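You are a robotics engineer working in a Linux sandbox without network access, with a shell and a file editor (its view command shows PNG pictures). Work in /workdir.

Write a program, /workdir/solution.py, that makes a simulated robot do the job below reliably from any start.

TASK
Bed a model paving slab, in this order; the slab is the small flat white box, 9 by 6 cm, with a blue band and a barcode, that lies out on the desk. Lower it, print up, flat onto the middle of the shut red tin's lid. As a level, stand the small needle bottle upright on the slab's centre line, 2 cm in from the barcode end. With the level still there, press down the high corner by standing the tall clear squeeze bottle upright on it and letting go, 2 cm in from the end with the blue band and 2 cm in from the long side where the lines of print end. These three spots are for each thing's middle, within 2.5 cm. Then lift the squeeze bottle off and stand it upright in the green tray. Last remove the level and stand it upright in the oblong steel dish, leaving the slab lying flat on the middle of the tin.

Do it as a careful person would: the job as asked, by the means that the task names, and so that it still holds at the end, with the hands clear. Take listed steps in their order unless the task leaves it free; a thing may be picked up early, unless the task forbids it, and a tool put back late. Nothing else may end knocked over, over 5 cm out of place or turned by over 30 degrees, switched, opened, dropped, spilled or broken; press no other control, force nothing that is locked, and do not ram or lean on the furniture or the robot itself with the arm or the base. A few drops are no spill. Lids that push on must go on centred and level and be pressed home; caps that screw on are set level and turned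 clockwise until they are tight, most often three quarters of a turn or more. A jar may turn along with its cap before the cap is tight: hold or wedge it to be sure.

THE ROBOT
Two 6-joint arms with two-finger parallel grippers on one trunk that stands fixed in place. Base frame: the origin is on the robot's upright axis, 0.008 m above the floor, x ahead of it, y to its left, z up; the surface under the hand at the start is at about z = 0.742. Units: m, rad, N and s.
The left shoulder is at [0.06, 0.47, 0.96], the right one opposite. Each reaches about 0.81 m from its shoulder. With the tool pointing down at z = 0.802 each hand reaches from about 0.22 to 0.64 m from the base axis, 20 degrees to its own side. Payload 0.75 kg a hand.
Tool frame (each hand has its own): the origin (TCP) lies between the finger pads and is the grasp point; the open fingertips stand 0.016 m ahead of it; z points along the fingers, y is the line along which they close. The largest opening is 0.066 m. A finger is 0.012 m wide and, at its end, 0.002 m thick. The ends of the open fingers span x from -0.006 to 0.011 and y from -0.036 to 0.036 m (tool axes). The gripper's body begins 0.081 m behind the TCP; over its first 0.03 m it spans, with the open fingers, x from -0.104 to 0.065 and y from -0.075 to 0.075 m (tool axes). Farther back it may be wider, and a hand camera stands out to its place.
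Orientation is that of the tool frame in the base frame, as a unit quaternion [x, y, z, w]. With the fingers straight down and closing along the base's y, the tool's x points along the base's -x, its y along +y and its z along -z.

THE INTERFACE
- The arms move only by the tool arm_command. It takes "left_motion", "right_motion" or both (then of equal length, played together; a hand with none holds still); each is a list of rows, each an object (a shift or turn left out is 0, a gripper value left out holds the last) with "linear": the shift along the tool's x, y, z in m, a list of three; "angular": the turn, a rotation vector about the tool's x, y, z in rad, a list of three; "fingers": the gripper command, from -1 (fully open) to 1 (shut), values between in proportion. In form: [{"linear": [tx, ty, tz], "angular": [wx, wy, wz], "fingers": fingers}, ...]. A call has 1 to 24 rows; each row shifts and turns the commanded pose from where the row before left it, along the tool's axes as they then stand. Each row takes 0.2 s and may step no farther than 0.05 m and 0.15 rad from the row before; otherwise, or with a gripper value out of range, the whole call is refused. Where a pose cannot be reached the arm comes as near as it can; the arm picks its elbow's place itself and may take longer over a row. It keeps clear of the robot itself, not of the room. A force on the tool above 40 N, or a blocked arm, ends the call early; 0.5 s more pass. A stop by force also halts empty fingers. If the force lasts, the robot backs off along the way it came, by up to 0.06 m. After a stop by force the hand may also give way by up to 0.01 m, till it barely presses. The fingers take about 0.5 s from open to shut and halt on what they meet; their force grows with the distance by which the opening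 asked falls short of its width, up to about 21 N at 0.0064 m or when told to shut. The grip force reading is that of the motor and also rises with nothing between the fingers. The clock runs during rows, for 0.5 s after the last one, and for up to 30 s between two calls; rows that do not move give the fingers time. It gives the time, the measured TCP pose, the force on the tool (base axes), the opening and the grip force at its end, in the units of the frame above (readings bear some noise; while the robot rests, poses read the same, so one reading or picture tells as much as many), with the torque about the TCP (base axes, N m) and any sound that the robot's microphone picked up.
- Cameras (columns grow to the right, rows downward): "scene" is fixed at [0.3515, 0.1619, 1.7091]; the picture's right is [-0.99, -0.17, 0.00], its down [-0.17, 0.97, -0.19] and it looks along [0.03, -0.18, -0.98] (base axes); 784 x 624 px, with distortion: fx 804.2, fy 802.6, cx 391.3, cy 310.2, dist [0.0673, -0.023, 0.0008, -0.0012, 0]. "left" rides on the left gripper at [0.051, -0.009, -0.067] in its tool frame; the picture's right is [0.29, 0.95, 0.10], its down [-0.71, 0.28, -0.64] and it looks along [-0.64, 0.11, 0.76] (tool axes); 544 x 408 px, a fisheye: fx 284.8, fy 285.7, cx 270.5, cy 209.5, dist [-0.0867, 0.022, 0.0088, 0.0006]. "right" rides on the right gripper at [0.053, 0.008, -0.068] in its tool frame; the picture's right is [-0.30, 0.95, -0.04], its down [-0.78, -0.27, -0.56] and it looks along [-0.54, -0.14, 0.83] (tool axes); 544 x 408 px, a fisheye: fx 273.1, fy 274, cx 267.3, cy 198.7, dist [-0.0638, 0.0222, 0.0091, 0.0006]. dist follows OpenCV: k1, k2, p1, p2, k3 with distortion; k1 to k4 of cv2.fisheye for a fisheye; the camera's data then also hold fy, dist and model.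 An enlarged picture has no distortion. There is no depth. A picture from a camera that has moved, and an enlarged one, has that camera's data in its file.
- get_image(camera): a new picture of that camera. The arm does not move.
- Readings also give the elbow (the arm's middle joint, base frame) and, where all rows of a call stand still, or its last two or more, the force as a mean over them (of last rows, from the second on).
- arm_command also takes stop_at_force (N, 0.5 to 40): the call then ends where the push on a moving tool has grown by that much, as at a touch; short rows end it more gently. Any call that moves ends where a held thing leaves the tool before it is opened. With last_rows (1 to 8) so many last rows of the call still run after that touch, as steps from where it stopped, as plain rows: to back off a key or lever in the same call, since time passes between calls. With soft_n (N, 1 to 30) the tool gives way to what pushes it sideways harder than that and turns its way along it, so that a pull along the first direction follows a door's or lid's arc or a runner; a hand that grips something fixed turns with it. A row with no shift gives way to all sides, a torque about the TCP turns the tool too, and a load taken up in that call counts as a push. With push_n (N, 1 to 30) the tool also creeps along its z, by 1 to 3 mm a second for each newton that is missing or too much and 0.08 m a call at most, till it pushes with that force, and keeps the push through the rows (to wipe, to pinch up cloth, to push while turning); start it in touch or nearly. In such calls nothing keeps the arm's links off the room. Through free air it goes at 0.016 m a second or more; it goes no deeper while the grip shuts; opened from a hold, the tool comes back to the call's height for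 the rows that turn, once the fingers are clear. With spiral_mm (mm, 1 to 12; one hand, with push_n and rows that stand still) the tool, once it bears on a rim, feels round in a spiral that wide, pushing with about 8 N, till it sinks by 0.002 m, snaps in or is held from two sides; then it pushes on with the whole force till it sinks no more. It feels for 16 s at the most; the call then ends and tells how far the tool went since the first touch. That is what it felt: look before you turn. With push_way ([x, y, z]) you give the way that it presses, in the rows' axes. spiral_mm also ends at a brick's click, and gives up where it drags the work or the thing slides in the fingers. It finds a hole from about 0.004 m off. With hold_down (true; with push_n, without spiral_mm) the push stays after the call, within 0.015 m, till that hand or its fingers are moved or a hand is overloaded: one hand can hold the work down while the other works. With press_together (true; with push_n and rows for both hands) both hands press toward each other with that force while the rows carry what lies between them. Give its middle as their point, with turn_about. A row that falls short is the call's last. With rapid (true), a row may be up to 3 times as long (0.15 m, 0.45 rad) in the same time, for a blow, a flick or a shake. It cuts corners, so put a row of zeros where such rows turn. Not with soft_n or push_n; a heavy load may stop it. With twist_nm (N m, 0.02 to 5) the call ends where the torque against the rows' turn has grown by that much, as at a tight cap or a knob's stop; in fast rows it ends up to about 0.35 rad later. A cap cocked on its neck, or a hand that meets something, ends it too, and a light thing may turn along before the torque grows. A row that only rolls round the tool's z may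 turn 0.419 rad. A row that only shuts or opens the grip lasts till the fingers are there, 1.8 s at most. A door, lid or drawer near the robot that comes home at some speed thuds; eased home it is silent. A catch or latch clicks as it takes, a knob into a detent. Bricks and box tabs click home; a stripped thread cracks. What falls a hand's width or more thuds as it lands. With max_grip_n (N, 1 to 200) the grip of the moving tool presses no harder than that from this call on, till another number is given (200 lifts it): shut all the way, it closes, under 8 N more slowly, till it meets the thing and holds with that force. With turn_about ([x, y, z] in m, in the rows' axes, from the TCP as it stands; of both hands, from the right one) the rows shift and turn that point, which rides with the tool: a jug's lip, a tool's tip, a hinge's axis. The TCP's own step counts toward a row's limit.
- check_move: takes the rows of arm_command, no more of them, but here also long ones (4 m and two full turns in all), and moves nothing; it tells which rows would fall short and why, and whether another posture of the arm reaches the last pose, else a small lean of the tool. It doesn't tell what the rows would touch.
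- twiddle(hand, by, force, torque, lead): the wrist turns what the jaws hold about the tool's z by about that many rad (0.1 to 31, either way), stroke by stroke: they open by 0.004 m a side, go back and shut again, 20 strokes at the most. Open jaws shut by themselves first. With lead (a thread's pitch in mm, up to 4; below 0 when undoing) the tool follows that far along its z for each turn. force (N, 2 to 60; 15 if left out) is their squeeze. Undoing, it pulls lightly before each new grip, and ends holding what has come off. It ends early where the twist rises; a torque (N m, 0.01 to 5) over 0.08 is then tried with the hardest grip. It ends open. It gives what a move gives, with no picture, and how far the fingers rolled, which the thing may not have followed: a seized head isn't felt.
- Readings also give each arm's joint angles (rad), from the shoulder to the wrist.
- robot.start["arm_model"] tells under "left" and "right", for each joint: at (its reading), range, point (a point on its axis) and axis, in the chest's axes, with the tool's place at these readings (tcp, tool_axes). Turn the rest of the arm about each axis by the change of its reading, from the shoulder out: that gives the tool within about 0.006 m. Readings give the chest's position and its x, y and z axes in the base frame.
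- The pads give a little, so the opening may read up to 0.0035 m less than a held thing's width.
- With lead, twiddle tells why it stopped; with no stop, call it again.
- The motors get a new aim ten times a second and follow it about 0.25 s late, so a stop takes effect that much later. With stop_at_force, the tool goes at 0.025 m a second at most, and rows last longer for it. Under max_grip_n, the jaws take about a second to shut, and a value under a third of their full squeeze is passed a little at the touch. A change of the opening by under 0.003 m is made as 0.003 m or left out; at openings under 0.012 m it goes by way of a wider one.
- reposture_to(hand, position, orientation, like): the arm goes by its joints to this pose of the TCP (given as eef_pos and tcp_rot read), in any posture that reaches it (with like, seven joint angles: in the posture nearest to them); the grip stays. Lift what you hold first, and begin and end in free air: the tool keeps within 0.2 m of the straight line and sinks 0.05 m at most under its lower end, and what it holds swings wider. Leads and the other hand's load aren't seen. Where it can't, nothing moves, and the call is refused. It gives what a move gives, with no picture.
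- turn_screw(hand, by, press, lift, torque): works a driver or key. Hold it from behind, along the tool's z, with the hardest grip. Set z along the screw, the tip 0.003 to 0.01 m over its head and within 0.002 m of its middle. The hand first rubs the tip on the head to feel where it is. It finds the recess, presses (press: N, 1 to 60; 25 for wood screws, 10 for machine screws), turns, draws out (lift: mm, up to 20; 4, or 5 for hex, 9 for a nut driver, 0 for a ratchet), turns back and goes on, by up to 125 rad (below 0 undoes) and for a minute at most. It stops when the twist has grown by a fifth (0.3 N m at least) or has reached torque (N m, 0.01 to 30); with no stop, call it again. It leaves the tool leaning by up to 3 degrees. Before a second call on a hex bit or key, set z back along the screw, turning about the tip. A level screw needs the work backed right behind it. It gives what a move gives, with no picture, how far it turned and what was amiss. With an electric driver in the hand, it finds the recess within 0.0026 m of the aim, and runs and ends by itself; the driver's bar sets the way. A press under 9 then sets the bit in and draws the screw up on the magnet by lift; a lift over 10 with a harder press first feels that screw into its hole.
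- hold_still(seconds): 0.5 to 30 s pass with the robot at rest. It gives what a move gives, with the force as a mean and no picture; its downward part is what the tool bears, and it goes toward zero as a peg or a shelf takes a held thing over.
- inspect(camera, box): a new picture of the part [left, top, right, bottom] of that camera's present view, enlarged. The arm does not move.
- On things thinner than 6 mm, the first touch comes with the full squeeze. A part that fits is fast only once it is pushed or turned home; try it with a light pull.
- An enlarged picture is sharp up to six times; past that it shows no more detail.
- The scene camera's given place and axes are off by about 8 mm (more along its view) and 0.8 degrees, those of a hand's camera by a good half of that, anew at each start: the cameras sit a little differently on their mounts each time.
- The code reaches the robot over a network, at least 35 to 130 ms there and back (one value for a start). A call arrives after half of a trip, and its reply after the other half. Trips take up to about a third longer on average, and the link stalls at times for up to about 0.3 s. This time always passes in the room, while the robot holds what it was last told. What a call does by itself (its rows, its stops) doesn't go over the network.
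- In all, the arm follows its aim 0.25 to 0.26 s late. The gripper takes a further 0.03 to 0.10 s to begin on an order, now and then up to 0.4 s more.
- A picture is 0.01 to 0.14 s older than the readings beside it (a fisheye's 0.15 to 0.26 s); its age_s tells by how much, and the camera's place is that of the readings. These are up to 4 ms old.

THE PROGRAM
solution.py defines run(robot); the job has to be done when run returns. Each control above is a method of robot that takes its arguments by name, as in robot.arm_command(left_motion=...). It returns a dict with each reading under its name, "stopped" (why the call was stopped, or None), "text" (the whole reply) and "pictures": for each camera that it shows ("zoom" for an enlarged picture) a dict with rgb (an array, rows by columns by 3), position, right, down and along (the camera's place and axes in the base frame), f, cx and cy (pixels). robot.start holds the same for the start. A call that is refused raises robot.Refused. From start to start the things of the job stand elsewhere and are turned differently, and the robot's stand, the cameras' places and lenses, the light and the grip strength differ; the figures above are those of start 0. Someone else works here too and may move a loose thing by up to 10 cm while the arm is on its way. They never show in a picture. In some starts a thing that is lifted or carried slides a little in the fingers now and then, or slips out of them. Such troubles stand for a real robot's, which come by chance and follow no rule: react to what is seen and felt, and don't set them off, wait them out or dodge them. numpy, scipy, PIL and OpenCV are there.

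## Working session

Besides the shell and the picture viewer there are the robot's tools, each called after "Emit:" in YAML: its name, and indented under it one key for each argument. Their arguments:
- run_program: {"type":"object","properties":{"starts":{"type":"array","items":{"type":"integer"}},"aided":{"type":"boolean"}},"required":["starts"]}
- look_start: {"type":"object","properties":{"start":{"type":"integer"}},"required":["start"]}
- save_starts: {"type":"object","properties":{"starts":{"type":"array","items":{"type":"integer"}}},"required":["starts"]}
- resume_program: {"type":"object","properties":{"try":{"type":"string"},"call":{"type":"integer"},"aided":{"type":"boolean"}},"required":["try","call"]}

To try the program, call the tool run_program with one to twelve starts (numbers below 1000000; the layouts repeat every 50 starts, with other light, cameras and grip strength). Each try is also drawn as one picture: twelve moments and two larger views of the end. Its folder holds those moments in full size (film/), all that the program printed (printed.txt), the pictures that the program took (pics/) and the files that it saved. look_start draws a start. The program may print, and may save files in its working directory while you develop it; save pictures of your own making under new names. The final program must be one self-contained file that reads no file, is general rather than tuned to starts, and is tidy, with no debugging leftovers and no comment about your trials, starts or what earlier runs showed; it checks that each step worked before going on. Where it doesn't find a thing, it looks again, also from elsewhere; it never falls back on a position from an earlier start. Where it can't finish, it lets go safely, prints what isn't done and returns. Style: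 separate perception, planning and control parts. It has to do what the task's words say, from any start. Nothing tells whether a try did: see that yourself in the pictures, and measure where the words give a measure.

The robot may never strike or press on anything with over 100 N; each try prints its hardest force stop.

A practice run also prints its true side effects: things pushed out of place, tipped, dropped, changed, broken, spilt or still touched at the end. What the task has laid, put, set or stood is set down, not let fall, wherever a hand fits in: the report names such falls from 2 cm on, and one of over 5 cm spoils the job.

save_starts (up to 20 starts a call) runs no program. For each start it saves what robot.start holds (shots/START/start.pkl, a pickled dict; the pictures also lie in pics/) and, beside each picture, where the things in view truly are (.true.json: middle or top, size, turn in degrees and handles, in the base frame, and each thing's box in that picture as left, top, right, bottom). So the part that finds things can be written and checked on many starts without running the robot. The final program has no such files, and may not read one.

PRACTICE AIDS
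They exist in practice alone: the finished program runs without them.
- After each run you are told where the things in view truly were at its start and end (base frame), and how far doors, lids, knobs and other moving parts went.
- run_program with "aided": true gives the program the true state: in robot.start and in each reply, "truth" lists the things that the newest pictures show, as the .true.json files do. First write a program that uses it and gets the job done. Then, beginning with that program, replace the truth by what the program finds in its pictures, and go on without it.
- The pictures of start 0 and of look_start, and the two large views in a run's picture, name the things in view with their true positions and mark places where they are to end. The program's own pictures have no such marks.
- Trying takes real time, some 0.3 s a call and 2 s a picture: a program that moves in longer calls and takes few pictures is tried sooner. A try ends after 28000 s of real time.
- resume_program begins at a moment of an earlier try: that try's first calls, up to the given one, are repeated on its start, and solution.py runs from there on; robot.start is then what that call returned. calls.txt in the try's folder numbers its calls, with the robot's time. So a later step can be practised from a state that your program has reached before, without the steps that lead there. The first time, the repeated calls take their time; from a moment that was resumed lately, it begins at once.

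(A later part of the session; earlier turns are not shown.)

```bash
cd /workdir; wc -l src/*.py dev/*.py; cat build.sh; cat src/1_shapes.py
```

```text
   308 src/1_shapes.py
   465 src/2_vision.py
   167 src/3_eyes.py
   183 src/4_plan.py
   162 src/5_control.py
   204 src/6_job.py
  1489 dev/clean.py
    73 dev/collect.py
     8 dev/common.py
    18 dev/data.py
  1567 dev/debug.py
    10 dev/ed.py
    36 dev/exp_ba.py
    72 dev/exp_edges.py
    41 dev/exp_finger.py
    35 dev/exp_kin.py
    36 dev/geo.py
    27 dev/replay.py
    13 dev/show.py
    12 dev/t_b.py
    32 dev/t_bfit.py
    22 dev/t_box.py
    16 dev/t_cand.py
     6 dev/t_cand2.py
    38 dev/t_e.py
    29 dev/t_ekf.py
    11 dev/t_h.py
    17 dev/t_held.py
    28 dev/t_kin.py
    21 dev/t_lag.py
    19 dev/t_lag2.py
    22 dev/t_lag3.py
    21 dev/t_lag4.py
    27 dev/t_plan.py
    32 dev/t_prof.py
    12 dev/t_scene.py
    20 dev/t_sheen.py
    23 dev/t_tin.py
    18 dev/t_z.py
    78 dev/tail.py
    19 dev/tile.py
    40 dev/truecam.py
     8 dev/truestart.py
  5485 total
#!/bin/bash
cd /workdir; cat src/[1-9]*.py > dev/clean.py; cat dev/clean.py dev/tail.py > dev/debug.py
if [ "$1" = final ]; then cp dev/clean.py solution.py; elif [ "$1" != dry ]; then cp dev/debug.py solution.py; fi
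python -c "import ast;ast.parse(open('/workdir/dev/debug.py').read())"
"""Bed a model paving slab on the red tin, level it, press it and clear up.

Perception matches the outlines of the things in the pictures and fuses them in
one filter, which also calibrates the cameras and the arms. Planning picks an
arm, a grip and a path that keep clear of everything. Control drives the soft
joints by their readings. The job checks each step before it takes the next.

The world frame is the base frame, raised so that the desk lies at z = 0.
"""
from collections import namedtuple
from copy import copy

import cv2
import numpy as np
from numpy.linalg import inv, norm
from scipy.spatial.transform import Rotation


# =============================================================================
# Geometry: poses are 4 x 4 matrices
# =============================================================================

def pose(position=(0, 0, 0), rotation=None):
    matrix = np.eye(4)
    matrix[:3, 3] = position
    if rotation is not None:
        matrix[:3, :3] = rotation
    return matrix


def turn(x=0.0, y=0.0, z=0.0):
    """The pose that only turns, by this rotation vector."""
    return pose(rotation=cv2.Rodrigues(np.array([x, y, z], float))[0])


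def shift(x=0.0, y=0.0, z=0.0):
    return pose((x, y, z))


def nudge(change):
    """The pose of a shift and a rotation vector, six numbers in all."""
    return shift(*change[:3]) @ turn(*change[3:])


def spun(place, angle):
    """A pose turned about the upright through its own origin."""
    return pose(place[:3, 3], turn(z=angle)[:3, :3] @ place[:3, :3])


def carry(place, points):
    return np.asarray(points) @ place[:3, :3].T + place[:3, 3]


def rotation_vector(place):
    return Rotation.from_matrix(place[:3, :3]).as_rotvec()


def heading(place):
    """A pose's turn about the upright, as told by its y axis."""
    return np.arctan2(-place[0, 1], place[1, 1])


def upright(place, height):
    """A pose set level at a height."""
    return shift(*place[:2, 3], height) @ turn(z=heading(place))


def stands(place):
    return place[2, 2] > 0.9


def differ(first, second):
    """Whether two places are too far apart for one plan to suit both."""
    change = inv(first) @ second
    return norm(change[:3, 3]) > 0.015 or norm(rotation_vector(change)) > 0.35


def unit(vectors):
    return vectors / np.maximum(norm(vectors, axis=-1, keepdims=True), 1e-12)


def circle(count):
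    angles = np.arange(count) * 2 * np.pi / count
    return np.c_[np.cos(angles), np.sin(angles), np.zeros(count)]


def grid(*axes):
    return np.stack(np.meshgrid(*axes, indexing='ij'), -1).reshape(-1, len(axes))


def disc(radius, step):
    """Points of a square grid within a radius of the origin."""
    line = np.arange(-(radius // step), radius // step + 1) * step
    points = grid(line, line)
    return points[norm(points, axis=1) <= radius]


def joined(first, second):
    """Signed distance to a solid from its signed distances along two square directions."""
    outside = np.hypot(np.maximum(first, 0), np.maximum(second, 0))
    return outside + np.minimum(np.maximum(first, second), 0)


UP = np.array([0.0, 0.0, 1.0])


# =============================================================================
# Shapes: each has its origin in the middle of its foot
# =============================================================================

def outward(points, tangents, sides, eye):
    """Directions that leave an outline squarely, as seen from the eye."""
    normals = unit(np.cross(points - eye, tangents))
    return normals * np.sign(np.sum(normals * sides, axis=1, keepdims=True))


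class Box:
    """A flat thing with an oblong rim; its sharp edges are rings at some heights and stripes at some y."""
    contrast, sure = 0.45, 0.7  # how far its colour stands out; the share of its edges that must show

    def __init__(self, name, colour, half, corner, rings, stripes=(), floor=None, sheen=1.0):
        self.name, self.colour = name, colour
        self.half, self.corner, self.rings = np.array(half), corner, rings
        self.width, self.height, self.grip_height = 2 * min(half), max(rings), max(rings) / 2
        self.floor = floor or self.height  # where things stand on or in it
        self.blur = 0.0008 if floor else 0.0003  # either edge of a thin wall may be the one that shows
        self.sheen = sheen  # a side that is seen at a smaller sine than this takes on the desk's colour
        straight, bent = np.repeat(circle(4).round(), 16, axis=0), np.delete(circle(16), slice(0, 16, 4), axis=0)
        along = np.tile(np.linspace(-1, 1, 16), 4)[:, None] * np.cross(UP, straight)
        bent = bent if corner > 0.004 else bent[:0]
        self.sides = np.r_[straight, bent]
        self.rim = np.r_[straight + along, np.sign(bent)] * [*(self.half - corner), 0] + corner * self.sides
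        self.stripes = grid(np.linspace(-0.9, 0.9, 10) * half[0], stripes, [self.height])
        self.body = self.hull = np.r_[self.rim, self.rim + self.height * UP]

    def outline(self, eye):
        """Points and normals where its colour ends; fewer on the near sides, where that is less sure."""
        facing = np.sum(unit(eye - self.rim) * self.sides, axis=1)
        points = self.rim + (facing[:, None] < self.sheen) * self.height * UP
        kept = np.arange(len(points)) % np.where(facing < 0.05, 2, 4) == 1
        return points[kept], outward(points, np.cross(UP, self.sides), self.sides, eye)[kept]

    def edges(self, eye):
        """Points and normals of the sharp edges that show from the eye."""
        facing = np.sum((eye - self.rim) * self.sides, axis=1) > 0
        shown = [facing | (z == self.height) for z in self.rings]
        points = np.concatenate([self.rim[part] + z * UP for part, z in zip(shown, self.rings)] + [self.stripes])
        sides = np.concatenate([self.sides[part] for part in shown] + [unit(self.stripes * [0, 1, 0])])
        return points, outward(points, np.cross(UP, sides), sides, eye)

    def beside(self, points):
        """Level distance of points from the footprint."""
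        over = np.abs(points[..., :2]) - self.half + self.corner
        return joined(over[..., 0], over[..., 1]) - self.corner

    def distance(self, points):
        beside = self.beside(points)
        wall = joined(np.abs(beside), points[..., 2] - self.height)
        return np.minimum(wall, joined(beside, points[..., 2] - self.floor))


class Bottle:
    """A round thing with a profile of (height, radius) in mm; at the creases it shows rings."""
    colour, contrast, sure, blur = 'pale', 0.22, 0.58, 0.0003

    def __init__(self, name, profile, creases, grip_height, tether=()):
        self.levels, self.radii = np.transpose(profile) / 1000
        self.name, self.creases, self.grip_height = name, creases, grip_height
        self.tether = np.reshape(tether, (-1, 3)) / 1000
        self.width, self.height = 2 * self.radii.max(), self.levels[-1]
        self.body = np.concatenate([circle(12) * radius + z * UP for z, radius in zip(self.levels, self.radii)])
        self.hull = np.r_[self.body, self.tether]
        self.lying = shift(z=self.width / 2) @ turn(y=np.pi / 2)

    def outline(self, eye):
        """Points and normals where its colour ends, without the thin spout."""
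        points, normals = self.edges(eye)
        kept = self.misses(points + 0.001 * normals, eye, -0.1) & (points[:, 2] <= self.levels[self.creases[-1]])
        return points[kept][::2], normals[kept][::2]

    def edges(self, eye):
        """Points and normals of the flanks and rings that show from the eye."""
        levels, radii, spacing = self.levels, self.radii, self.height / 60
        flanks = radii[:-1] + np.diff(radii) / np.diff(levels) * (eye[2] - levels[:-1])
        horizons = np.r_[1e3 * eye[2], flanks, 1e3 * (self.height - eye[2])]  # a face shows from beyond its horizon
        away, found = np.hypot(*eye[:2]), []
        for index, (z, radius) in enumerate(zip(levels, radii)):
            sides = circle(int(2 * np.pi * radius / spacing))
            below, above = sides @ eye > horizons[index:index + 2, None]
            sides = sides[(below != above) | (above & (index in self.creases))]
            found.append([sides * radius + z * UP, np.cross(UP, sides), sides])
            if index and abs(horizons[index]) < away:
                for angle in np.arctan2(eye[1], eye[0]) + np.arccos(horizons[index] / away) * np.array([-1, 1]):
                    side = np.array([np.cos(angle), np.sin(angle), 0])
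                    foot, top = (side * radii[end] + levels[end] * UP for end in (index - 1, index))
                    count = int(norm(np.cross(top - foot, unit(eye - top))) / spacing + 0.5)
                    found.append(np.broadcast_arrays(np.linspace(foot, top, 2 * count + 1)[1::2], top - foot, side))
        points, tangents, sides = np.concatenate(found, axis=1)
        normals = outward(points, tangents, sides, eye)
        kept = self.misses(points + 0.0005 * normals, eye, 0.002)
        return points[kept], normals[kept]

    def misses(self, points, eye, start):
        """Whether the lines from the points to the eye pass by the bottle, from start metres on."""
        past = unit(eye - points)[:, None] * np.arange(start, 0.1, 0.002)[:, None]
        x, y, z = np.moveaxis(points[:, None] + past, -1, 0)
        return np.all(np.hypot(x, y) >= np.interp(z, self.levels, self.radii, 0, 0), axis=1)

    def beside(self, points):
        return norm(points[..., :2], axis=-1) - self.width / 2

    def distance(self, points):
        beside = norm(points[..., None, :2], axis=-1) - np.maximum(self.radii[:-1], self.radii[1:])
        body = joined(beside, np.maximum(self.levels[:-1] - points[..., 2:], points[..., 2:] - self.levels[1:]))
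        return np.concatenate([body, norm(points[..., None, :] - self.tether, axis=-1)], -1).min(axis=-1)


SLAB = Box('slab', 'pale', (0.030, 0.045), 0.003, [0, 0.016], stripes=(0.0268, 0.0394))
TIN = Box('red tin', 'red', (0.049, 0.065), 0.0116, [0.038], sheen=0.33)
DISH = Box('steel dish', 'pale', (0.0396, 0.0296), 0.0105, [0.012], floor=0.001)
TRAY = Box('green tray', 'green', (0.0596, 0.0896), 0.009, [0.020], floor=0.0015, sheen=0.33)
LEVEL = Bottle('needle bottle', [(0, 9.1), (1.5, 10.1), (32, 10.1), (38.7, 8.3), (39, 8.2), (52.2, 8.2), (54.5, 3),
                                 (62.8, 1.4), (62.9, 0.6), (77, 0.6)], creases=(4, 5), grip_height=0.025,
               tether=[(-4, 12, 42), (-12, 17.5, 40.5), (-20, 21, 38), (-30, 21.5, 32.5), (-40, 20, 27),
                       (-49, 19, 21.5), (-56, 19, 16)])
PRESS = Bottle('squeeze bottle', [(0, 18), (3, 19), (59, 19), (67, 16.5), (74.9, 8), (75, 10.2), (88.2, 10.2),
                                  (88.3, 7.7), (94.7, 3.3), (115, 1.3)], creases=(5, 6, 7), grip_height=0.044)
THINGS = (TIN, TRAY, SLAB, DISH, PRESS, LEVEL)

FULL_OPENING = 0.066
FINGERTIPS = np.array([0.0035, 0.0, 0.016])  # midway between the fingers' ends, in the tool frame


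class Fingertip:
    """The outline of one open finger's end as the hand's camera sees it, in the tool frame."""
    colour, contrast, blur = 'dark', 0.6, 0.0003

    def __init__(self, side):
        back = np.linspace(0.002, 0.022, 10)[:, None]
        outer, inner, mirror = np.array([0.21, 0.39, -1]), np.array([-0.19, 0, -1]), [1, side, 1]
        self.points = np.r_[[0.0086, 0.036, 0.016] + back * outer,
                            np.linspace([0.0066, 0.0337, 0.016], [0.0006, 0.0337, 0.016], 5),
                            [-0.0014, 0.0337, 0.016] + back * inner] * mirror
        self.tangents = np.repeat([outer, [1, 0, 0], inner], (10, 5, 10), axis=0) * mirror
        self.sides = np.repeat([[0, 1, 0], UP, [-1, 0, 0]], (10, 5, 10), axis=0) * mirror

    def outline(self, eye):
        return self.points, outward(self.points, self.tangents, self.sides, eye)

    edges = outline


def finger_points(side, opening):
    """Points along the edges of one finger, which widens toward the gripper's body."""
    back, across, out = grid([0, 0.008, 0.016, 0.028, 0.04, 0.055, 0.07, 0.085, 0.097], [-1, 0, 1], [0, 1]).T
    return FINGERTIPS + np.c_[across * (0.005 + 0.23 * back),
                              side * (opening / 2 + out * (0.003 + 0.41 * back)), -back]


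BODY_POINTS = np.concatenate([
    grid([-0.03, 0, 0.03], np.linspace(-0.075, 0.075, 9), [-0.081]),  # palm
    grid([-0.04, 0, 0.04], [-0.1, -0.085, 0.085, 0.1], [-0.105]),  # the fingers' rails
    grid([-0.104, -0.085, -0.065, -0.045], [-0.035, -0.012, 0.012, 0.035], [-0.081, -0.13]),  # motor
    circle(8) * 0.045 - 0.15 * UP, circle(8) * 0.045 - 0.2 * UP])  # wrist


def hand_points(lens, opening):
    """Points all over a gripper whose camera has the pose lens, in the tool frame."""
    housing = carry(lens, grid([-0.013, 0, 0.013], [-0.013, 0, 0.013], [-0.024, 0.002]))
    return np.r_[finger_points(1, opening), finger_points(-1, opening), BODY_POINTS, housing]


class Linkage:
    """An arm's geometry, with the angles: swing, upper arm, elbow, forearm roll, wrist, tool roll."""
    LOW = np.array([-2.9, -1.2, 0.55, -2.6, 0.25, -2.9])
    HIGH = np.array([2.9, 1.35, 2.7, 2.6, 2.12, 2.9])

    def __init__(self, model, chest):
        points = np.array(model['point'])
        self.shoulder = points[1] + chest
        self.upper, self.fore = norm(points[3] - points[1]), norm(points[5] - points[3])
        self.hand = norm(np.array(model['tcp']) - points[5])

    def frames(self, angles):
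        """The poses of the elbow, the wrist and the tool."""
        swing, upper, elbow, twist, wrist, roll = angles
        at_elbow = pose(self.shoulder) @ turn(z=swing) @ turn(y=upper) @ shift(z=self.upper)
        at_wrist = at_elbow @ turn(y=elbow) @ shift(z=self.fore)
        return at_elbow, at_wrist, at_wrist @ turn(z=twist) @ turn(y=wrist) @ turn(z=roll) @ shift(z=self.hand)

    def tool(self, angles):
        return self.frames(angles)[2]

    def angles(self, tool):
        x, y, z = tool[:3, 3] - self.hand * tool[:3, 2] - self.shoulder
        bend = (x * x + y * y + z * z - self.upper ** 2 - self.fore ** 2) / (2 * self.upper * self.fore)
        elbow = np.arccos(np.clip(bend, -1, 1))
        swing = np.arctan2(y, x)
        upper = (np.arctan2(np.hypot(x, y), z)
                 - np.arctan2(self.fore * np.sin(elbow), self.upper + self.fore * np.cos(elbow)))
        rest = turn(y=-upper - elbow) @ turn(z=-swing) @ tool
        return np.array([swing, upper, elbow, np.arctan2(rest[1, 2], rest[0, 2]),
                         np.arccos(np.clip(rest[2, 2], -1, 1)), np.arctan2(rest[2, 1], -rest[2, 0])])

    def allows(self, angles):
        return bool(np.all(angles > self.LOW) and np.all(angles < self.HIGH))
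```

```bash
cd /workdir; cat src/2_vision.py
```

```text
# =============================================================================
# Perception: outlines in one picture
# =============================================================================

def edge_directions(tones):
    """For each pixel the doubled direction across its edge, as long as that stands out from its surroundings."""
    tones = cv2.GaussianBlur(tones + 1.0 * (tones - tones.mean(axis=2, keepdims=True)), (0, 0), 0.8)
    down, right = np.gradient(tones, axis=(0, 1))
    xx, yy, xy = (np.sum(product, axis=2) for product in (right * right, down * down, right * down))
    around = np.maximum(cv2.GaussianBlur(xx + yy, (0, 0), 2.0) * 1.5, xx + yy) + 2 * np.median(xx + yy) + 1e-9
    return cv2.GaussianBlur(np.dstack([xx - yy, 2 * xy]) / around[..., None], (0, 0), 0.8)


def doubled(directions):
    x, y = np.moveaxis(directions, -1, 0)
    return np.stack([x * x - y * y, 2 * x * y], -1)


class View:
    """A picture with its lens, and maps of how its colours differ from the bare desk's."""

    def __init__(self, picture, eye, reading=None, shrink=1):
        self.eye, self.reading = eye, reading
        axes = np.c_[picture['right'], picture['down'], picture['along']]
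        self.told = pose(picture['position'], Rotation.from_matrix(axes).as_matrix())
        self.fisheye, self.distortion = picture.get('model') == 'fisheye', picture.get('dist')
        self.focal = np.array([picture['f'], picture.get('fy', picture['f'])]) / shrink
        self.centre = (np.array([picture['cx'], picture['cy']]) + 0.5) / shrink - 0.5
        rgb = cv2.resize(np.float32(picture['rgb']), None, fx=1 / shrink, fy=1 / shrink,
                         interpolation=cv2.INTER_AREA)
        self.size = np.array(rgb.shape[1::-1])
        tones = np.log(cv2.GaussianBlur(rgb, (0, 0), 0.7) + 8)
        red, green, blue = tones.transpose(2, 0, 1)
        light = (red + green + blue) / 3
        cool = blue - (red + green) / 2
        warm = red - green + cool / 4
        desk = np.abs(warm) <= max(0.22, np.percentile(np.abs(warm), 5))
        desk &= light >= np.percentile(light[desk], 80) - 0.7
        desk &= cool <= np.percentile(cool[desk], 5) + 0.22
        light, cool, warm = (value - np.median(value[desk]) for value in (light, cool, warm))
        self.maps = {'rgb': rgb, 'dark': -light, 'red': warm / 0.6, 'green': -warm / 0.4,
                     'pale': cool / 0.45 - np.abs(warm) / 0.35, 'blue': blue - red,
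                     'edges': edge_directions(tones), 'hidden': np.zeros_like(light)}
        if self.fisheye:
            field = np.zeros_like(light)
            cv2.fillConvexPoly(field, np.int32(self.pixels(circle(36) + 0.55 * UP)), 1.0)
            self.maps['hidden'] = 1 - field

    def pixels(self, points):
        """Where points of the camera's frame show in the picture."""
        x, y, z = np.moveaxis(points, -1, 0)
        if self.fisheye:
            away = np.maximum(np.hypot(x, y), 1e-9)
            angle = np.minimum(np.arctan2(away, z), 1.6)
            scale = angle * np.polyval([*self.distortion[::-1], 1], angle * angle) / away
            x, y = x * scale, y * scale
        else:
            x, y = np.clip([x, y] / np.maximum(z, 1e-3), -1, 1)
            if self.distortion is not None:
                k1, k2, p1, p2, k3 = self.distortion
                square = x * x + y * y
                scale = 1 + square * (k1 + square * (k2 + square * k3)) + 2 * (p1 * y + p2 * x)
                x, y = x * scale + p2 * square, y * scale + p1 * square
        return np.stack([x, y], -1) * self.focal + self.centre

    def sample(self, name, pixels):
        """A map's values at pixels; beyond the picture everything counts as hidden."""
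        source, rows = self.maps[name], np.float32(pixels).reshape(-1, pixels.shape[-2], 2)
        border = cv2.BORDER_CONSTANT if name == 'hidden' else cv2.BORDER_REPLICATE
        values = [cv2.remap(source, part, None, cv2.INTER_LINEAR, borderMode=border, borderValue=1.0)
                  for part in np.array_split(rows, 1 + len(rows) // 30000)]
        return np.concatenate(values).reshape(pixels.shape[:-1] + source.shape[2:])

    def shows(self, pixels):
        return self.sample('hidden', pixels) == 0

    def behind(self, bodies, margin):
        """This view without what lies behind some convex bodies, given by points in the camera's frame."""
        view = copy(self)
        view.maps = dict(self.maps, hidden=self.maps['hidden'].copy())
        for points in bodies:
            hull = cv2.convexHull(np.int32(self.pixels(points)))
            cv2.fillConvexPoly(view.maps['hidden'], hull, 1.0)
            cv2.polylines(view.maps['hidden'], [hull], True, 1.0, 2 * margin + 1)
        return view

    def within(self, whole):
        """This enlarged view without what is hidden in the view that it is part of."""
        view, pixels = copy(self), np.dstack(np.meshgrid(*map(np.arange, self.size)))
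        rays = np.insert((pixels - self.centre) / self.focal, 2, 1, axis=2)
        hidden = whole.sample('hidden', whole.pixels(carry(inv(whole.told) @ self.told, rays)))
        view.maps = dict(self.maps, hidden=hidden)
        return view


class Sighting:
    """The edges that were found along a shape's outline in one view."""

    def __init__(self, view, shape, seen, points, pixels, normals, visible, support):
        self.view, self.shape = view, shape
        self.seen = seen  # the shape's pose in the camera's frame
        self.points, self.pixels, self.normals = points, pixels, normals
        self.visible = visible  # the share of the outline that is in view
        self.support = support  # the share of that which shows an edge
        self.weights = inv(np.linalg.cholesky(self.noise()))

    @property
    def strength(self):
        return self.visible * self.support

    def offsets(self, seen, points):
        return np.sum((self.view.pixels(carry(seen, points)) - self.pixels) * self.normals, axis=-1)

    def noise(self):
        """The edges' covariance: they err singly, in runs, side by side, and with the shape's size and tilt."""
        index, middle = np.arange(len(self.points)), self.points.mean(axis=0)
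        warps = np.array([1.012 * np.eye(3), turn(x=0.012)[:3, :3], turn(y=0.012)[:3, :3]])
        flaws = self.offsets(self.seen, middle + (self.points - middle) @ warps) - self.offsets(self.seen, self.points)
        per_side = 0.4 + self.shape.blur * resolution(self.view, self.seen)
        return (0.2 * np.eye(len(index)) + 0.4 * np.exp(-np.abs(index - index[:, None]) / 8) + 0.16
                + per_side ** 2 * np.exp(4 * (self.normals @ self.normals.T - 1)) + flaws.T @ flaws)

    def misfit(self, seen):
        """How far the edges lie off the outline at a pose, in standard deviations."""
        return self.weights @ self.offsets(seen, self.points)


def colour_score(view, shape, seen, shifts, gap=0.003):
    """How well a shape's colour ends at its outline when it is shifted in the camera's frame, 1 at best."""
    points, normals = shape.outline(inv(seen)[:3, 3])
    probes = carry(seen, [points - gap * normals, points + gap * normals])
    pixels = view.pixels(np.float32(probes) + np.float32(shifts)[:, None, None])
    values = view.sample(shape.colour, pixels)
    contrast = np.clip((values[:, 0] - values[:, 1]) / shape.contrast, -1, 1)
    return np.where(view.sample('hidden', pixels).max(axis=1) > 0, 0.3, contrast).mean(axis=1)


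def edge_pixels(view, shape, seen):
    """A shape's edge points, with their pixels and the directions across them in the picture."""
    points, normals = shape.edges(inv(seen)[:3, 3])
    pixels, beside = view.pixels(carry(seen, [points, points + 0.001 * normals]))
    return points, pixels, unit(beside - pixels)


def agreement(view, pixels, normals):
    """How clearly the picture has an edge at each pixel that runs as the normals ask, 1 at best."""
    found, wanted = view.sample('edges', pixels), np.float32(doubled(normals))
    return np.where(view.shows(pixels), found[..., 0] * wanted[:, 0] + found[..., 1] * wanted[:, 1], 0.15)


def edge_score(view, shape, seen, shifts):
    """How well a shape's edges fit when it is shifted in the camera's frame, about 1 at best."""
    points, _, normals = edge_pixels(view, shape, seen)
    pixels = view.pixels(np.float32(carry(seen, points)) + np.float32(shifts)[:, None])
    return 2 * agreement(view, pixels, normals).mean(axis=1)


def match_score(view, shape, seen, shifts):
    """The edge score; for a flat thing its colour counts too, which tells its rim from its foot."""
    score = edge_score(view, shape, seen, shifts)
    return score + 0.4 * colour_score(view, shape, seen, shifts, 0.002) if isinstance(shape, Box) else score


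def scan(view, camera, shape, score, rest, spots, turns, count, apart):
    """The best distinct poses of a shape that rests at one of the spots, in one of the turns."""
    if not len(spots):
        return []
    to_camera = inv(camera)
    tile = 0.15 * norm(camera[:3, 3] - [*spots.mean(axis=0), rest[2, 3]])
    _, groups = np.unique(np.round((spots - spots.mean(axis=0)) / tile), axis=0, return_inverse=True)
    found = []
    for group in np.unique(groups):
        near = spots[groups.ravel() == group]
        middle = near.mean(axis=0)
        for angle in turns:
            seen = to_camera @ shift(*middle) @ turn(z=angle) @ rest
            scores = score(view, shape, seen, (near - middle) @ to_camera[:3, :2].T)
            found.append((scores.max(), shift(*near[scores.argmax()]) @ turn(z=angle) @ rest))
    best = []
    for value, place in sorted(found, key=lambda item: -item[0]):
        if value > 0.4 and len(best) < count and all(norm((place - other)[:2, 3]) > apart for other in best):
            best.append(place)
    return best


def lock_on(view, shape, seen, freedom=(0.003, 0.003, 0.004, 0.02, 0.02, 0.04)):
    """Fit a shape's pose in the camera's frame to the edges near it; None without enough of them."""
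    draws = np.random.default_rng(0).standard_normal((1000, 6))
    middle, spread, pivot = np.zeros(6), np.eye(6), pose(edge_pixels(view, shape, seen)[0].mean(axis=0))

    def moved(change):
        return seen @ pivot @ nudge(change * freedom) @ inv(pivot)

    for _ in range(3):  # the best of many trial poses set the middle and the spread of the next ones
        start = middle
        points, pixels, normals = edge_pixels(view, shape, moved(start))
        slopes = [(view.pixels(carry(moved(start + 0.01 * step), points)) - pixels) / 0.01 for step in np.eye(6)]
        for _ in range(3):
            trials = middle + draws @ np.linalg.cholesky(spread).T
            scores = agreement(view, pixels + np.tensordot(trials - start, slopes, 1), normals).mean(axis=1)
            best = trials[np.argsort(0.004 * np.sum(trials ** 2, axis=1) - scores)[:30]]
            middle, spread = best.mean(axis=0), 1.3 * np.cov(best.T) + 1e-4 * np.eye(6)
    points, pixels, normals = edge_pixels(view, shape, moved(best[0]))
    offsets = np.linspace(-2, 2, 17)
    across = agreement(view, pixels + offsets[:, None, None] * normals, normals)
    peaks, shown = offsets[np.argmax(across - 0.02 * offsets[:, None] ** 2, axis=0)], view.shows(pixels)
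    good = shown & (np.abs(peaks) < 1.4) & (across.max(axis=0) > 0.35)
    if good.sum() < 15:
        return None
    return Sighting(view, shape, moved(best[0]), points[good], (pixels + peaks[:, None] * normals)[good],
                    normals[good], shown.mean(), good.sum() / shown.sum())


def band_contrast(view, seen):
    """How much bluer the slab's +y end is than its other end."""
    band = grid(np.linspace(-0.026, 0.026, 14), np.linspace(0.028, 0.039, 5), [SLAB.height])
    blue = view.sample('blue', view.pixels(carry(seen, [band, band * [1, -1, 1]])))
    return np.subtract(*np.percentile(blue, 75, axis=1))


def tether_turn(view, seen):
    """The turn about its axis at which the needle bottle's tether shows best."""
    knots = LEVEL.tether[1:]
    knots = np.linspace(knots[:-1], knots[1:], 4, endpoint=False).transpose(1, 0, 2).reshape(-1, 3)
    angles, scores = np.radians(np.arange(360)), []
    for angle in angles:
        points = carry(seen @ turn(z=angle), knots)
        aside = unit(np.cross(points, np.gradient(points, axis=0)))
        pixels = view.pixels(points + np.array([0, -0.0035, 0.0035, -0.0011, 0.0011])[:, None, None] * aside)
        on, *off = view.sample('pale', pixels[:3])
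        scores.append(np.clip((on - np.max(off, axis=0)) / 0.3, -0.2, 0.5).mean()
                      + agreement(view, pixels[3:], unit(pixels[4] - pixels[3])).min(axis=0).mean())
    return angles[np.argmax(scores)]


def resolution(view, seen):
    """Pixels to the metre at a pose in the camera's frame."""
    return view.focal[0] / norm(seen[:3, 3])


def sight(view, camera, shape, place, radius, degrees):
    """The best clear sighting of a thing near a place and turned by so many degrees at most, or None."""
    spots = place[:2, 3] + disc(radius, np.clip(1.8 / resolution(view, inv(camera) @ place), 0.0007, 0.002))
    found = [lock_on(view, shape, inv(camera) @ each)
             for each in scan(view, camera, shape, match_score, shift(*-place[:2, 3]) @ place, spots,
                              np.radians(np.arange(-degrees, degrees + 1, 2)), 2, 0.003)]
    found = [each for each in found if each and each.strength > 0.22 and each.support > shape.sure]
    return max(found, key=lambda each: match_score(view, shape, each.seen, [(0, 0, 0)])[0], default=None)


def strongest(sightings):
    return max(filter(None, sightings), key=lambda each: each.strength, default=None)


def sight_fingertips(view, seen):
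    """Sightings of both open fingers, with the tool near the pose seen; none unless both are clear."""
    found = []
    for tip in (Fingertip(1), Fingertip(-1)):
        shifts = np.pad(disc(0.018, 0.0006), ((0, 0), (0, 1)))
        best = shifts[colour_score(view, tip, seen, shifts, gap=0.001).argmax()]
        found.append(lock_on(view, tip, shift(*best) @ seen, (0.001, 0.001, 0.001, 0.02, 0.02, 0.02)))
    return found if all(each and each.strength > 0.8 for each in found) else []


class DeskMap:
    """Where the desk is bare, cluttered or taken by a dark block, as the scene camera shows it."""
    STEP = 0.004
    CORNER = np.array([-0.3, -1.3])
    SHAPE = (325, 650)

    def __init__(self, view, camera):
        self.view, self.camera = view, camera
        self.spots = self.CORNER + self.STEP * np.moveaxis(np.indices(self.SHAPE), 0, -1)
        pixels = view.pixels(carry(inv(camera), np.pad(self.spots, ((0, 0), (0, 0), (0, 1)))))
        pale, red, dark, hidden = (view.sample(name, pixels) for name in ('pale', 'red', 'dark', 'hidden'))
        self.bare = (pale < 0.55) & (np.abs(red) < 0.25) & (dark < 0.9) & (hidden == 0)
        self.top = np.zeros(self.SHAPE, np.uint8)
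        wide = cv2.findNonZero(self.opened(self.bare, 0.03))
        if wide is not None:
            cv2.fillConvexPoly(self.top, cv2.convexHull(wide), 1)
        self.dark = (dark > 1.0) & (hidden == 0)
        self.gaps = {}
        self.leave_out({})

    def opened(self, mask, size):
        """A mask without its parts that are narrower than size."""
        brush = cv2.getStructuringElement(cv2.MORPH_ELLIPSE, (int(size / self.STEP) | 1,) * 2)
        return cv2.morphologyEx(np.uint8(mask), cv2.MORPH_OPEN, brush)

    def depth(self, mask):
        """How far each cell lies inside a mask."""
        return self.STEP * np.minimum(cv2.distanceTransform(np.uint8(mask), cv2.DIST_L2, 5), 1000)

    def likely_spots(self, shape):
        """The spots on the desk at which a shape's middle may be."""
        near_desk = self.depth(self.top == 0) < 0.03
        if isinstance(shape, Bottle):
            return self.spots[near_desk]
        covered = self.depth(~self.bare) / shape.width
        return self.spots[near_desk & (covered > 0.25) & (covered < 0.9)]

    def leave_out(self, places):
        """Work out the distances to everything but the things at these places."""
        known = np.zeros(self.SHAPE, np.uint8)
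        eye = self.camera[:3, 3]
        for shape, place in places.items():
            points = carry(place, shape.hull)
            shadow = eye[:2] + (points - eye)[:, :2] * eye[2] / (eye[2] - points[:, 2:])
            cv2.fillConvexPoly(known, cv2.convexHull(np.int32((shadow - self.CORNER) / self.STEP)[:, ::-1]), 1)
        known = self.depth(known == 0) < 0.012
        other = ~self.bare & ~known & (self.depth(self.top) > 0.012)
        self.gaps = {'block': self.depth(self.opened(other & self.dark, 0.04) == 0),
                     'clutter': self.depth(self.opened(other, 0.02) == 0),
                     'room': self.depth((self.bare | known) & (self.top > 0))}

    def gap(self, kind, points):
        """Level distance of points to the nearest 'block', 'clutter' or end of free 'room'."""
        cells = np.clip(np.round((points[..., :2] - self.CORNER) / self.STEP), 0, np.subtract(self.SHAPE, 1))
        return self.gaps[kind][tuple(np.moveaxis(cells.astype(int), -1, 0))]


# =============================================================================
# Perception: one estimate from all pictures
# =============================================================================

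class World:
    """A Kalman filter over the things' places and the errors of the cameras and the arms."""
    DRIFT = np.array([0.0012] * 3 + [0.004] * 3)  # what an arm's error varies by with posture
    LOOSE = np.array([0.1, 0.1, 0.5])

    def __init__(self, linkages):
        self.linkages = linkages
        spreads = {'desk': [0.015], 'scene': [0.008, 0.008, 0.013, 0.013, 0.013, 0.008]}
        spreads.update({shape: self.LOOSE for shape in THINGS})
        for hand in linkages:
            spreads[hand, 'joints'] = [0.01, 0.004, 0.004, 0.035, 0.033, 0.03]
            spreads[hand, 'stand'] = [0.003, 0.003, 0.0015, 0.003, 0.003, 0.003]
            spreads[hand, 'lens'] = [0.005] * 3 + [0.006] * 3
            spreads[hand, 'drift'] = self.DRIFT
        ends = np.cumsum([len(spread) for spread in spreads.values()])
        self.slots = {key: np.arange(end - len(spread), end) for (key, spread), end in zip(spreads.items(), ends)}
        self.state = np.zeros(ends[-1])
        self.state[self.slots['desk']] = 0.75  # a usual desk's height, until the cameras have measured it
        self.spread = np.diag(np.concatenate(list(spreads.values())) ** 2)
        self.rests = {}  # how each known thing rests: its height and its posture
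        self.last_reading = {}
        self.desk = None

    def part(self, key, state=None):
        return (self.state if state is None else state)[self.slots[key]]

    def stand(self, hand, state=None):
        shoulder = self.linkages[hand].shoulder
        return (pose(shoulder - self.part('desk', state) * UP)
                @ nudge(self.part((hand, 'stand'), state)) @ pose(-shoulder))

    def tool(self, hand, angles, state=None):
        """Where a tool truly is when its arm reads these angles."""
        tool = self.linkages[hand].tool(angles + self.part((hand, 'joints'), state))
        return self.stand(hand, state) @ tool @ nudge(self.part((hand, 'drift'), state))

    def angles(self, hand, tool):
        """The angles that an arm reads when its tool truly is at this pose."""
        tool = inv(self.stand(hand)) @ tool @ inv(nudge(self.part((hand, 'drift'))))
        return self.linkages[hand].angles(tool) - self.part((hand, 'joints'))

    def lens(self, view, state=None):
        """A hand's camera in its tool's frame, or the scene camera in the base frame."""
        told = view.told if view.eye == 'scene' else inv(view.reading) @ view.told
        error = self.part('scene' if view.eye == 'scene' else (view.eye, 'lens'), state)
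        return pose(told[:3, 3] + error[:3], turn(*error[3:])[:3, :3] @ told[:3, :3])

    def camera(self, view, state=None):
        if view.eye == 'scene':
            return pose(-self.part('desk', state) * UP) @ self.lens(view, state)
        return self.tool(view.eye, self.linkages[view.eye].angles(view.reading), state) @ self.lens(view, state)

    def place(self, shape, state=None):
        x, y, angle = self.part(shape, state)
        return shift(x, y) @ turn(z=angle) @ self.rests[shape]

    def places(self):
        return {shape: self.place(shape) for shape in self.rests}

    def put(self, shape, place, spread=LOOSE):
        """Forget where a thing was, and take it to be near this place."""
        angle = heading(place)
        self.state[self.slots[shape]] = [*place[:2, 3], angle]
        self.rests[shape] = turn(z=-angle) @ shift(*-place[:2, 3]) @ place
        self.spread = self.loosened(self.spread, shape, spread)

    def lose(self, shape):
        self.rests.pop(shape, None)

    def loosened(self, spread, shape, by=LOOSE):
        spread, slots = spread.copy(), self.slots[shape]
        spread[slots, :] = spread[:, slots] = 0
        spread[slots, slots] = np.square(by)
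        if isinstance(shape, Bottle) and self.rests[shape][2, 2] > 0.9:
            spread[slots[2], slots[2]] = 1e-8  # a round outline tells no turn
        return spread

    def absorb(self, view, sightings):
        """Fuse one view's sightings; a clear one that doesn't fit means that its thing has moved."""
        if view.eye != 'scene':
            self.let_drift(view)
        for each in sightings:
            if each.shape in THINGS:
                self.spread[self.slots[each.shape], self.slots[each.shape]] += 0.0003 ** 2
        sightings, spread, moved = list(sightings), self.spread, set()
        while sightings:
            surprise, state, new_spread = self.fuse(view, sightings, spread)
            suspects = [each for each in sightings if each.shape in THINGS]
            if surprise < 18 + 5 * len(sightings) or not suspects:
                self.state, self.spread = state, new_spread
                break
            odd = min(suspects, key=lambda one: self.fuse(view, [s for s in sightings if s is not one], spread)[0])
            if odd.shape not in moved and odd.strength > 0.6:
                moved.add(odd.shape)
            else:
                moved.discard(odd.shape)
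                sightings.remove(odd)
            spread = self.spread
            for shape in moved:
                spread = self.loosened(spread, shape)
        return {each.shape for each in sightings}

    def let_drift(self, view):
        step = inv(self.last_reading.get(view.eye, view.reading)) @ view.reading
        self.last_reading[view.eye] = view.reading
        kept = np.exp(-0.02 - norm(step[:3, 3]) / 0.3 - norm(rotation_vector(step)) / 2)
        slots = self.slots[view.eye, 'drift']
        self.state[slots] *= kept
        self.spread[slots, :] *= kept
        self.spread[:, slots] *= kept
        self.spread[slots, slots] += (1 - kept ** 2) * self.DRIFT ** 2

    def fuse(self, view, sightings, spread):
        """An iterated Kalman update: how surprising the sightings are, the new state and its spread."""
        if not sightings:
            return 0.0, self.state, spread

        def misfit(state):
            to_camera = inv(self.camera(view, state))
            return np.concatenate([each.misfit(to_camera @ self.place(each.shape, state) if each.shape in THINGS
                                               else inv(self.lens(view, state))) for each in sightings])

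        keys = ['scene'] if view.eye == 'scene' else [(view.eye, k) for k in ('joints', 'stand', 'lens', 'drift')]
        keys += ['desk'] + [each.shape for each in sightings if each.shape in THINGS]
        slots = np.concatenate([self.slots[key] for key in keys])
        state = self.state
        for _ in range(5):
            off = misfit(state)
            slopes = np.array([misfit(state + 1e-6 * step) - off for step in np.eye(len(state))[slots]]).T / 1e-6
            news = slopes @ (state - self.state)[slots] - off
            shared = spread[:, slots] @ slopes.T
            weights = inv(slopes @ shared[slots] + np.eye(len(off)))
            state, before = self.state + shared @ weights @ news, state
            if np.abs(state - before).max() < 1e-3:
                break
        surprise = news @ weights @ news - sum(np.sum(each.misfit(each.seen) ** 2) for each in sightings)
        spread = spread - shared @ weights @ shared.T
        return surprise, state, (spread + spread.T) / 2
```

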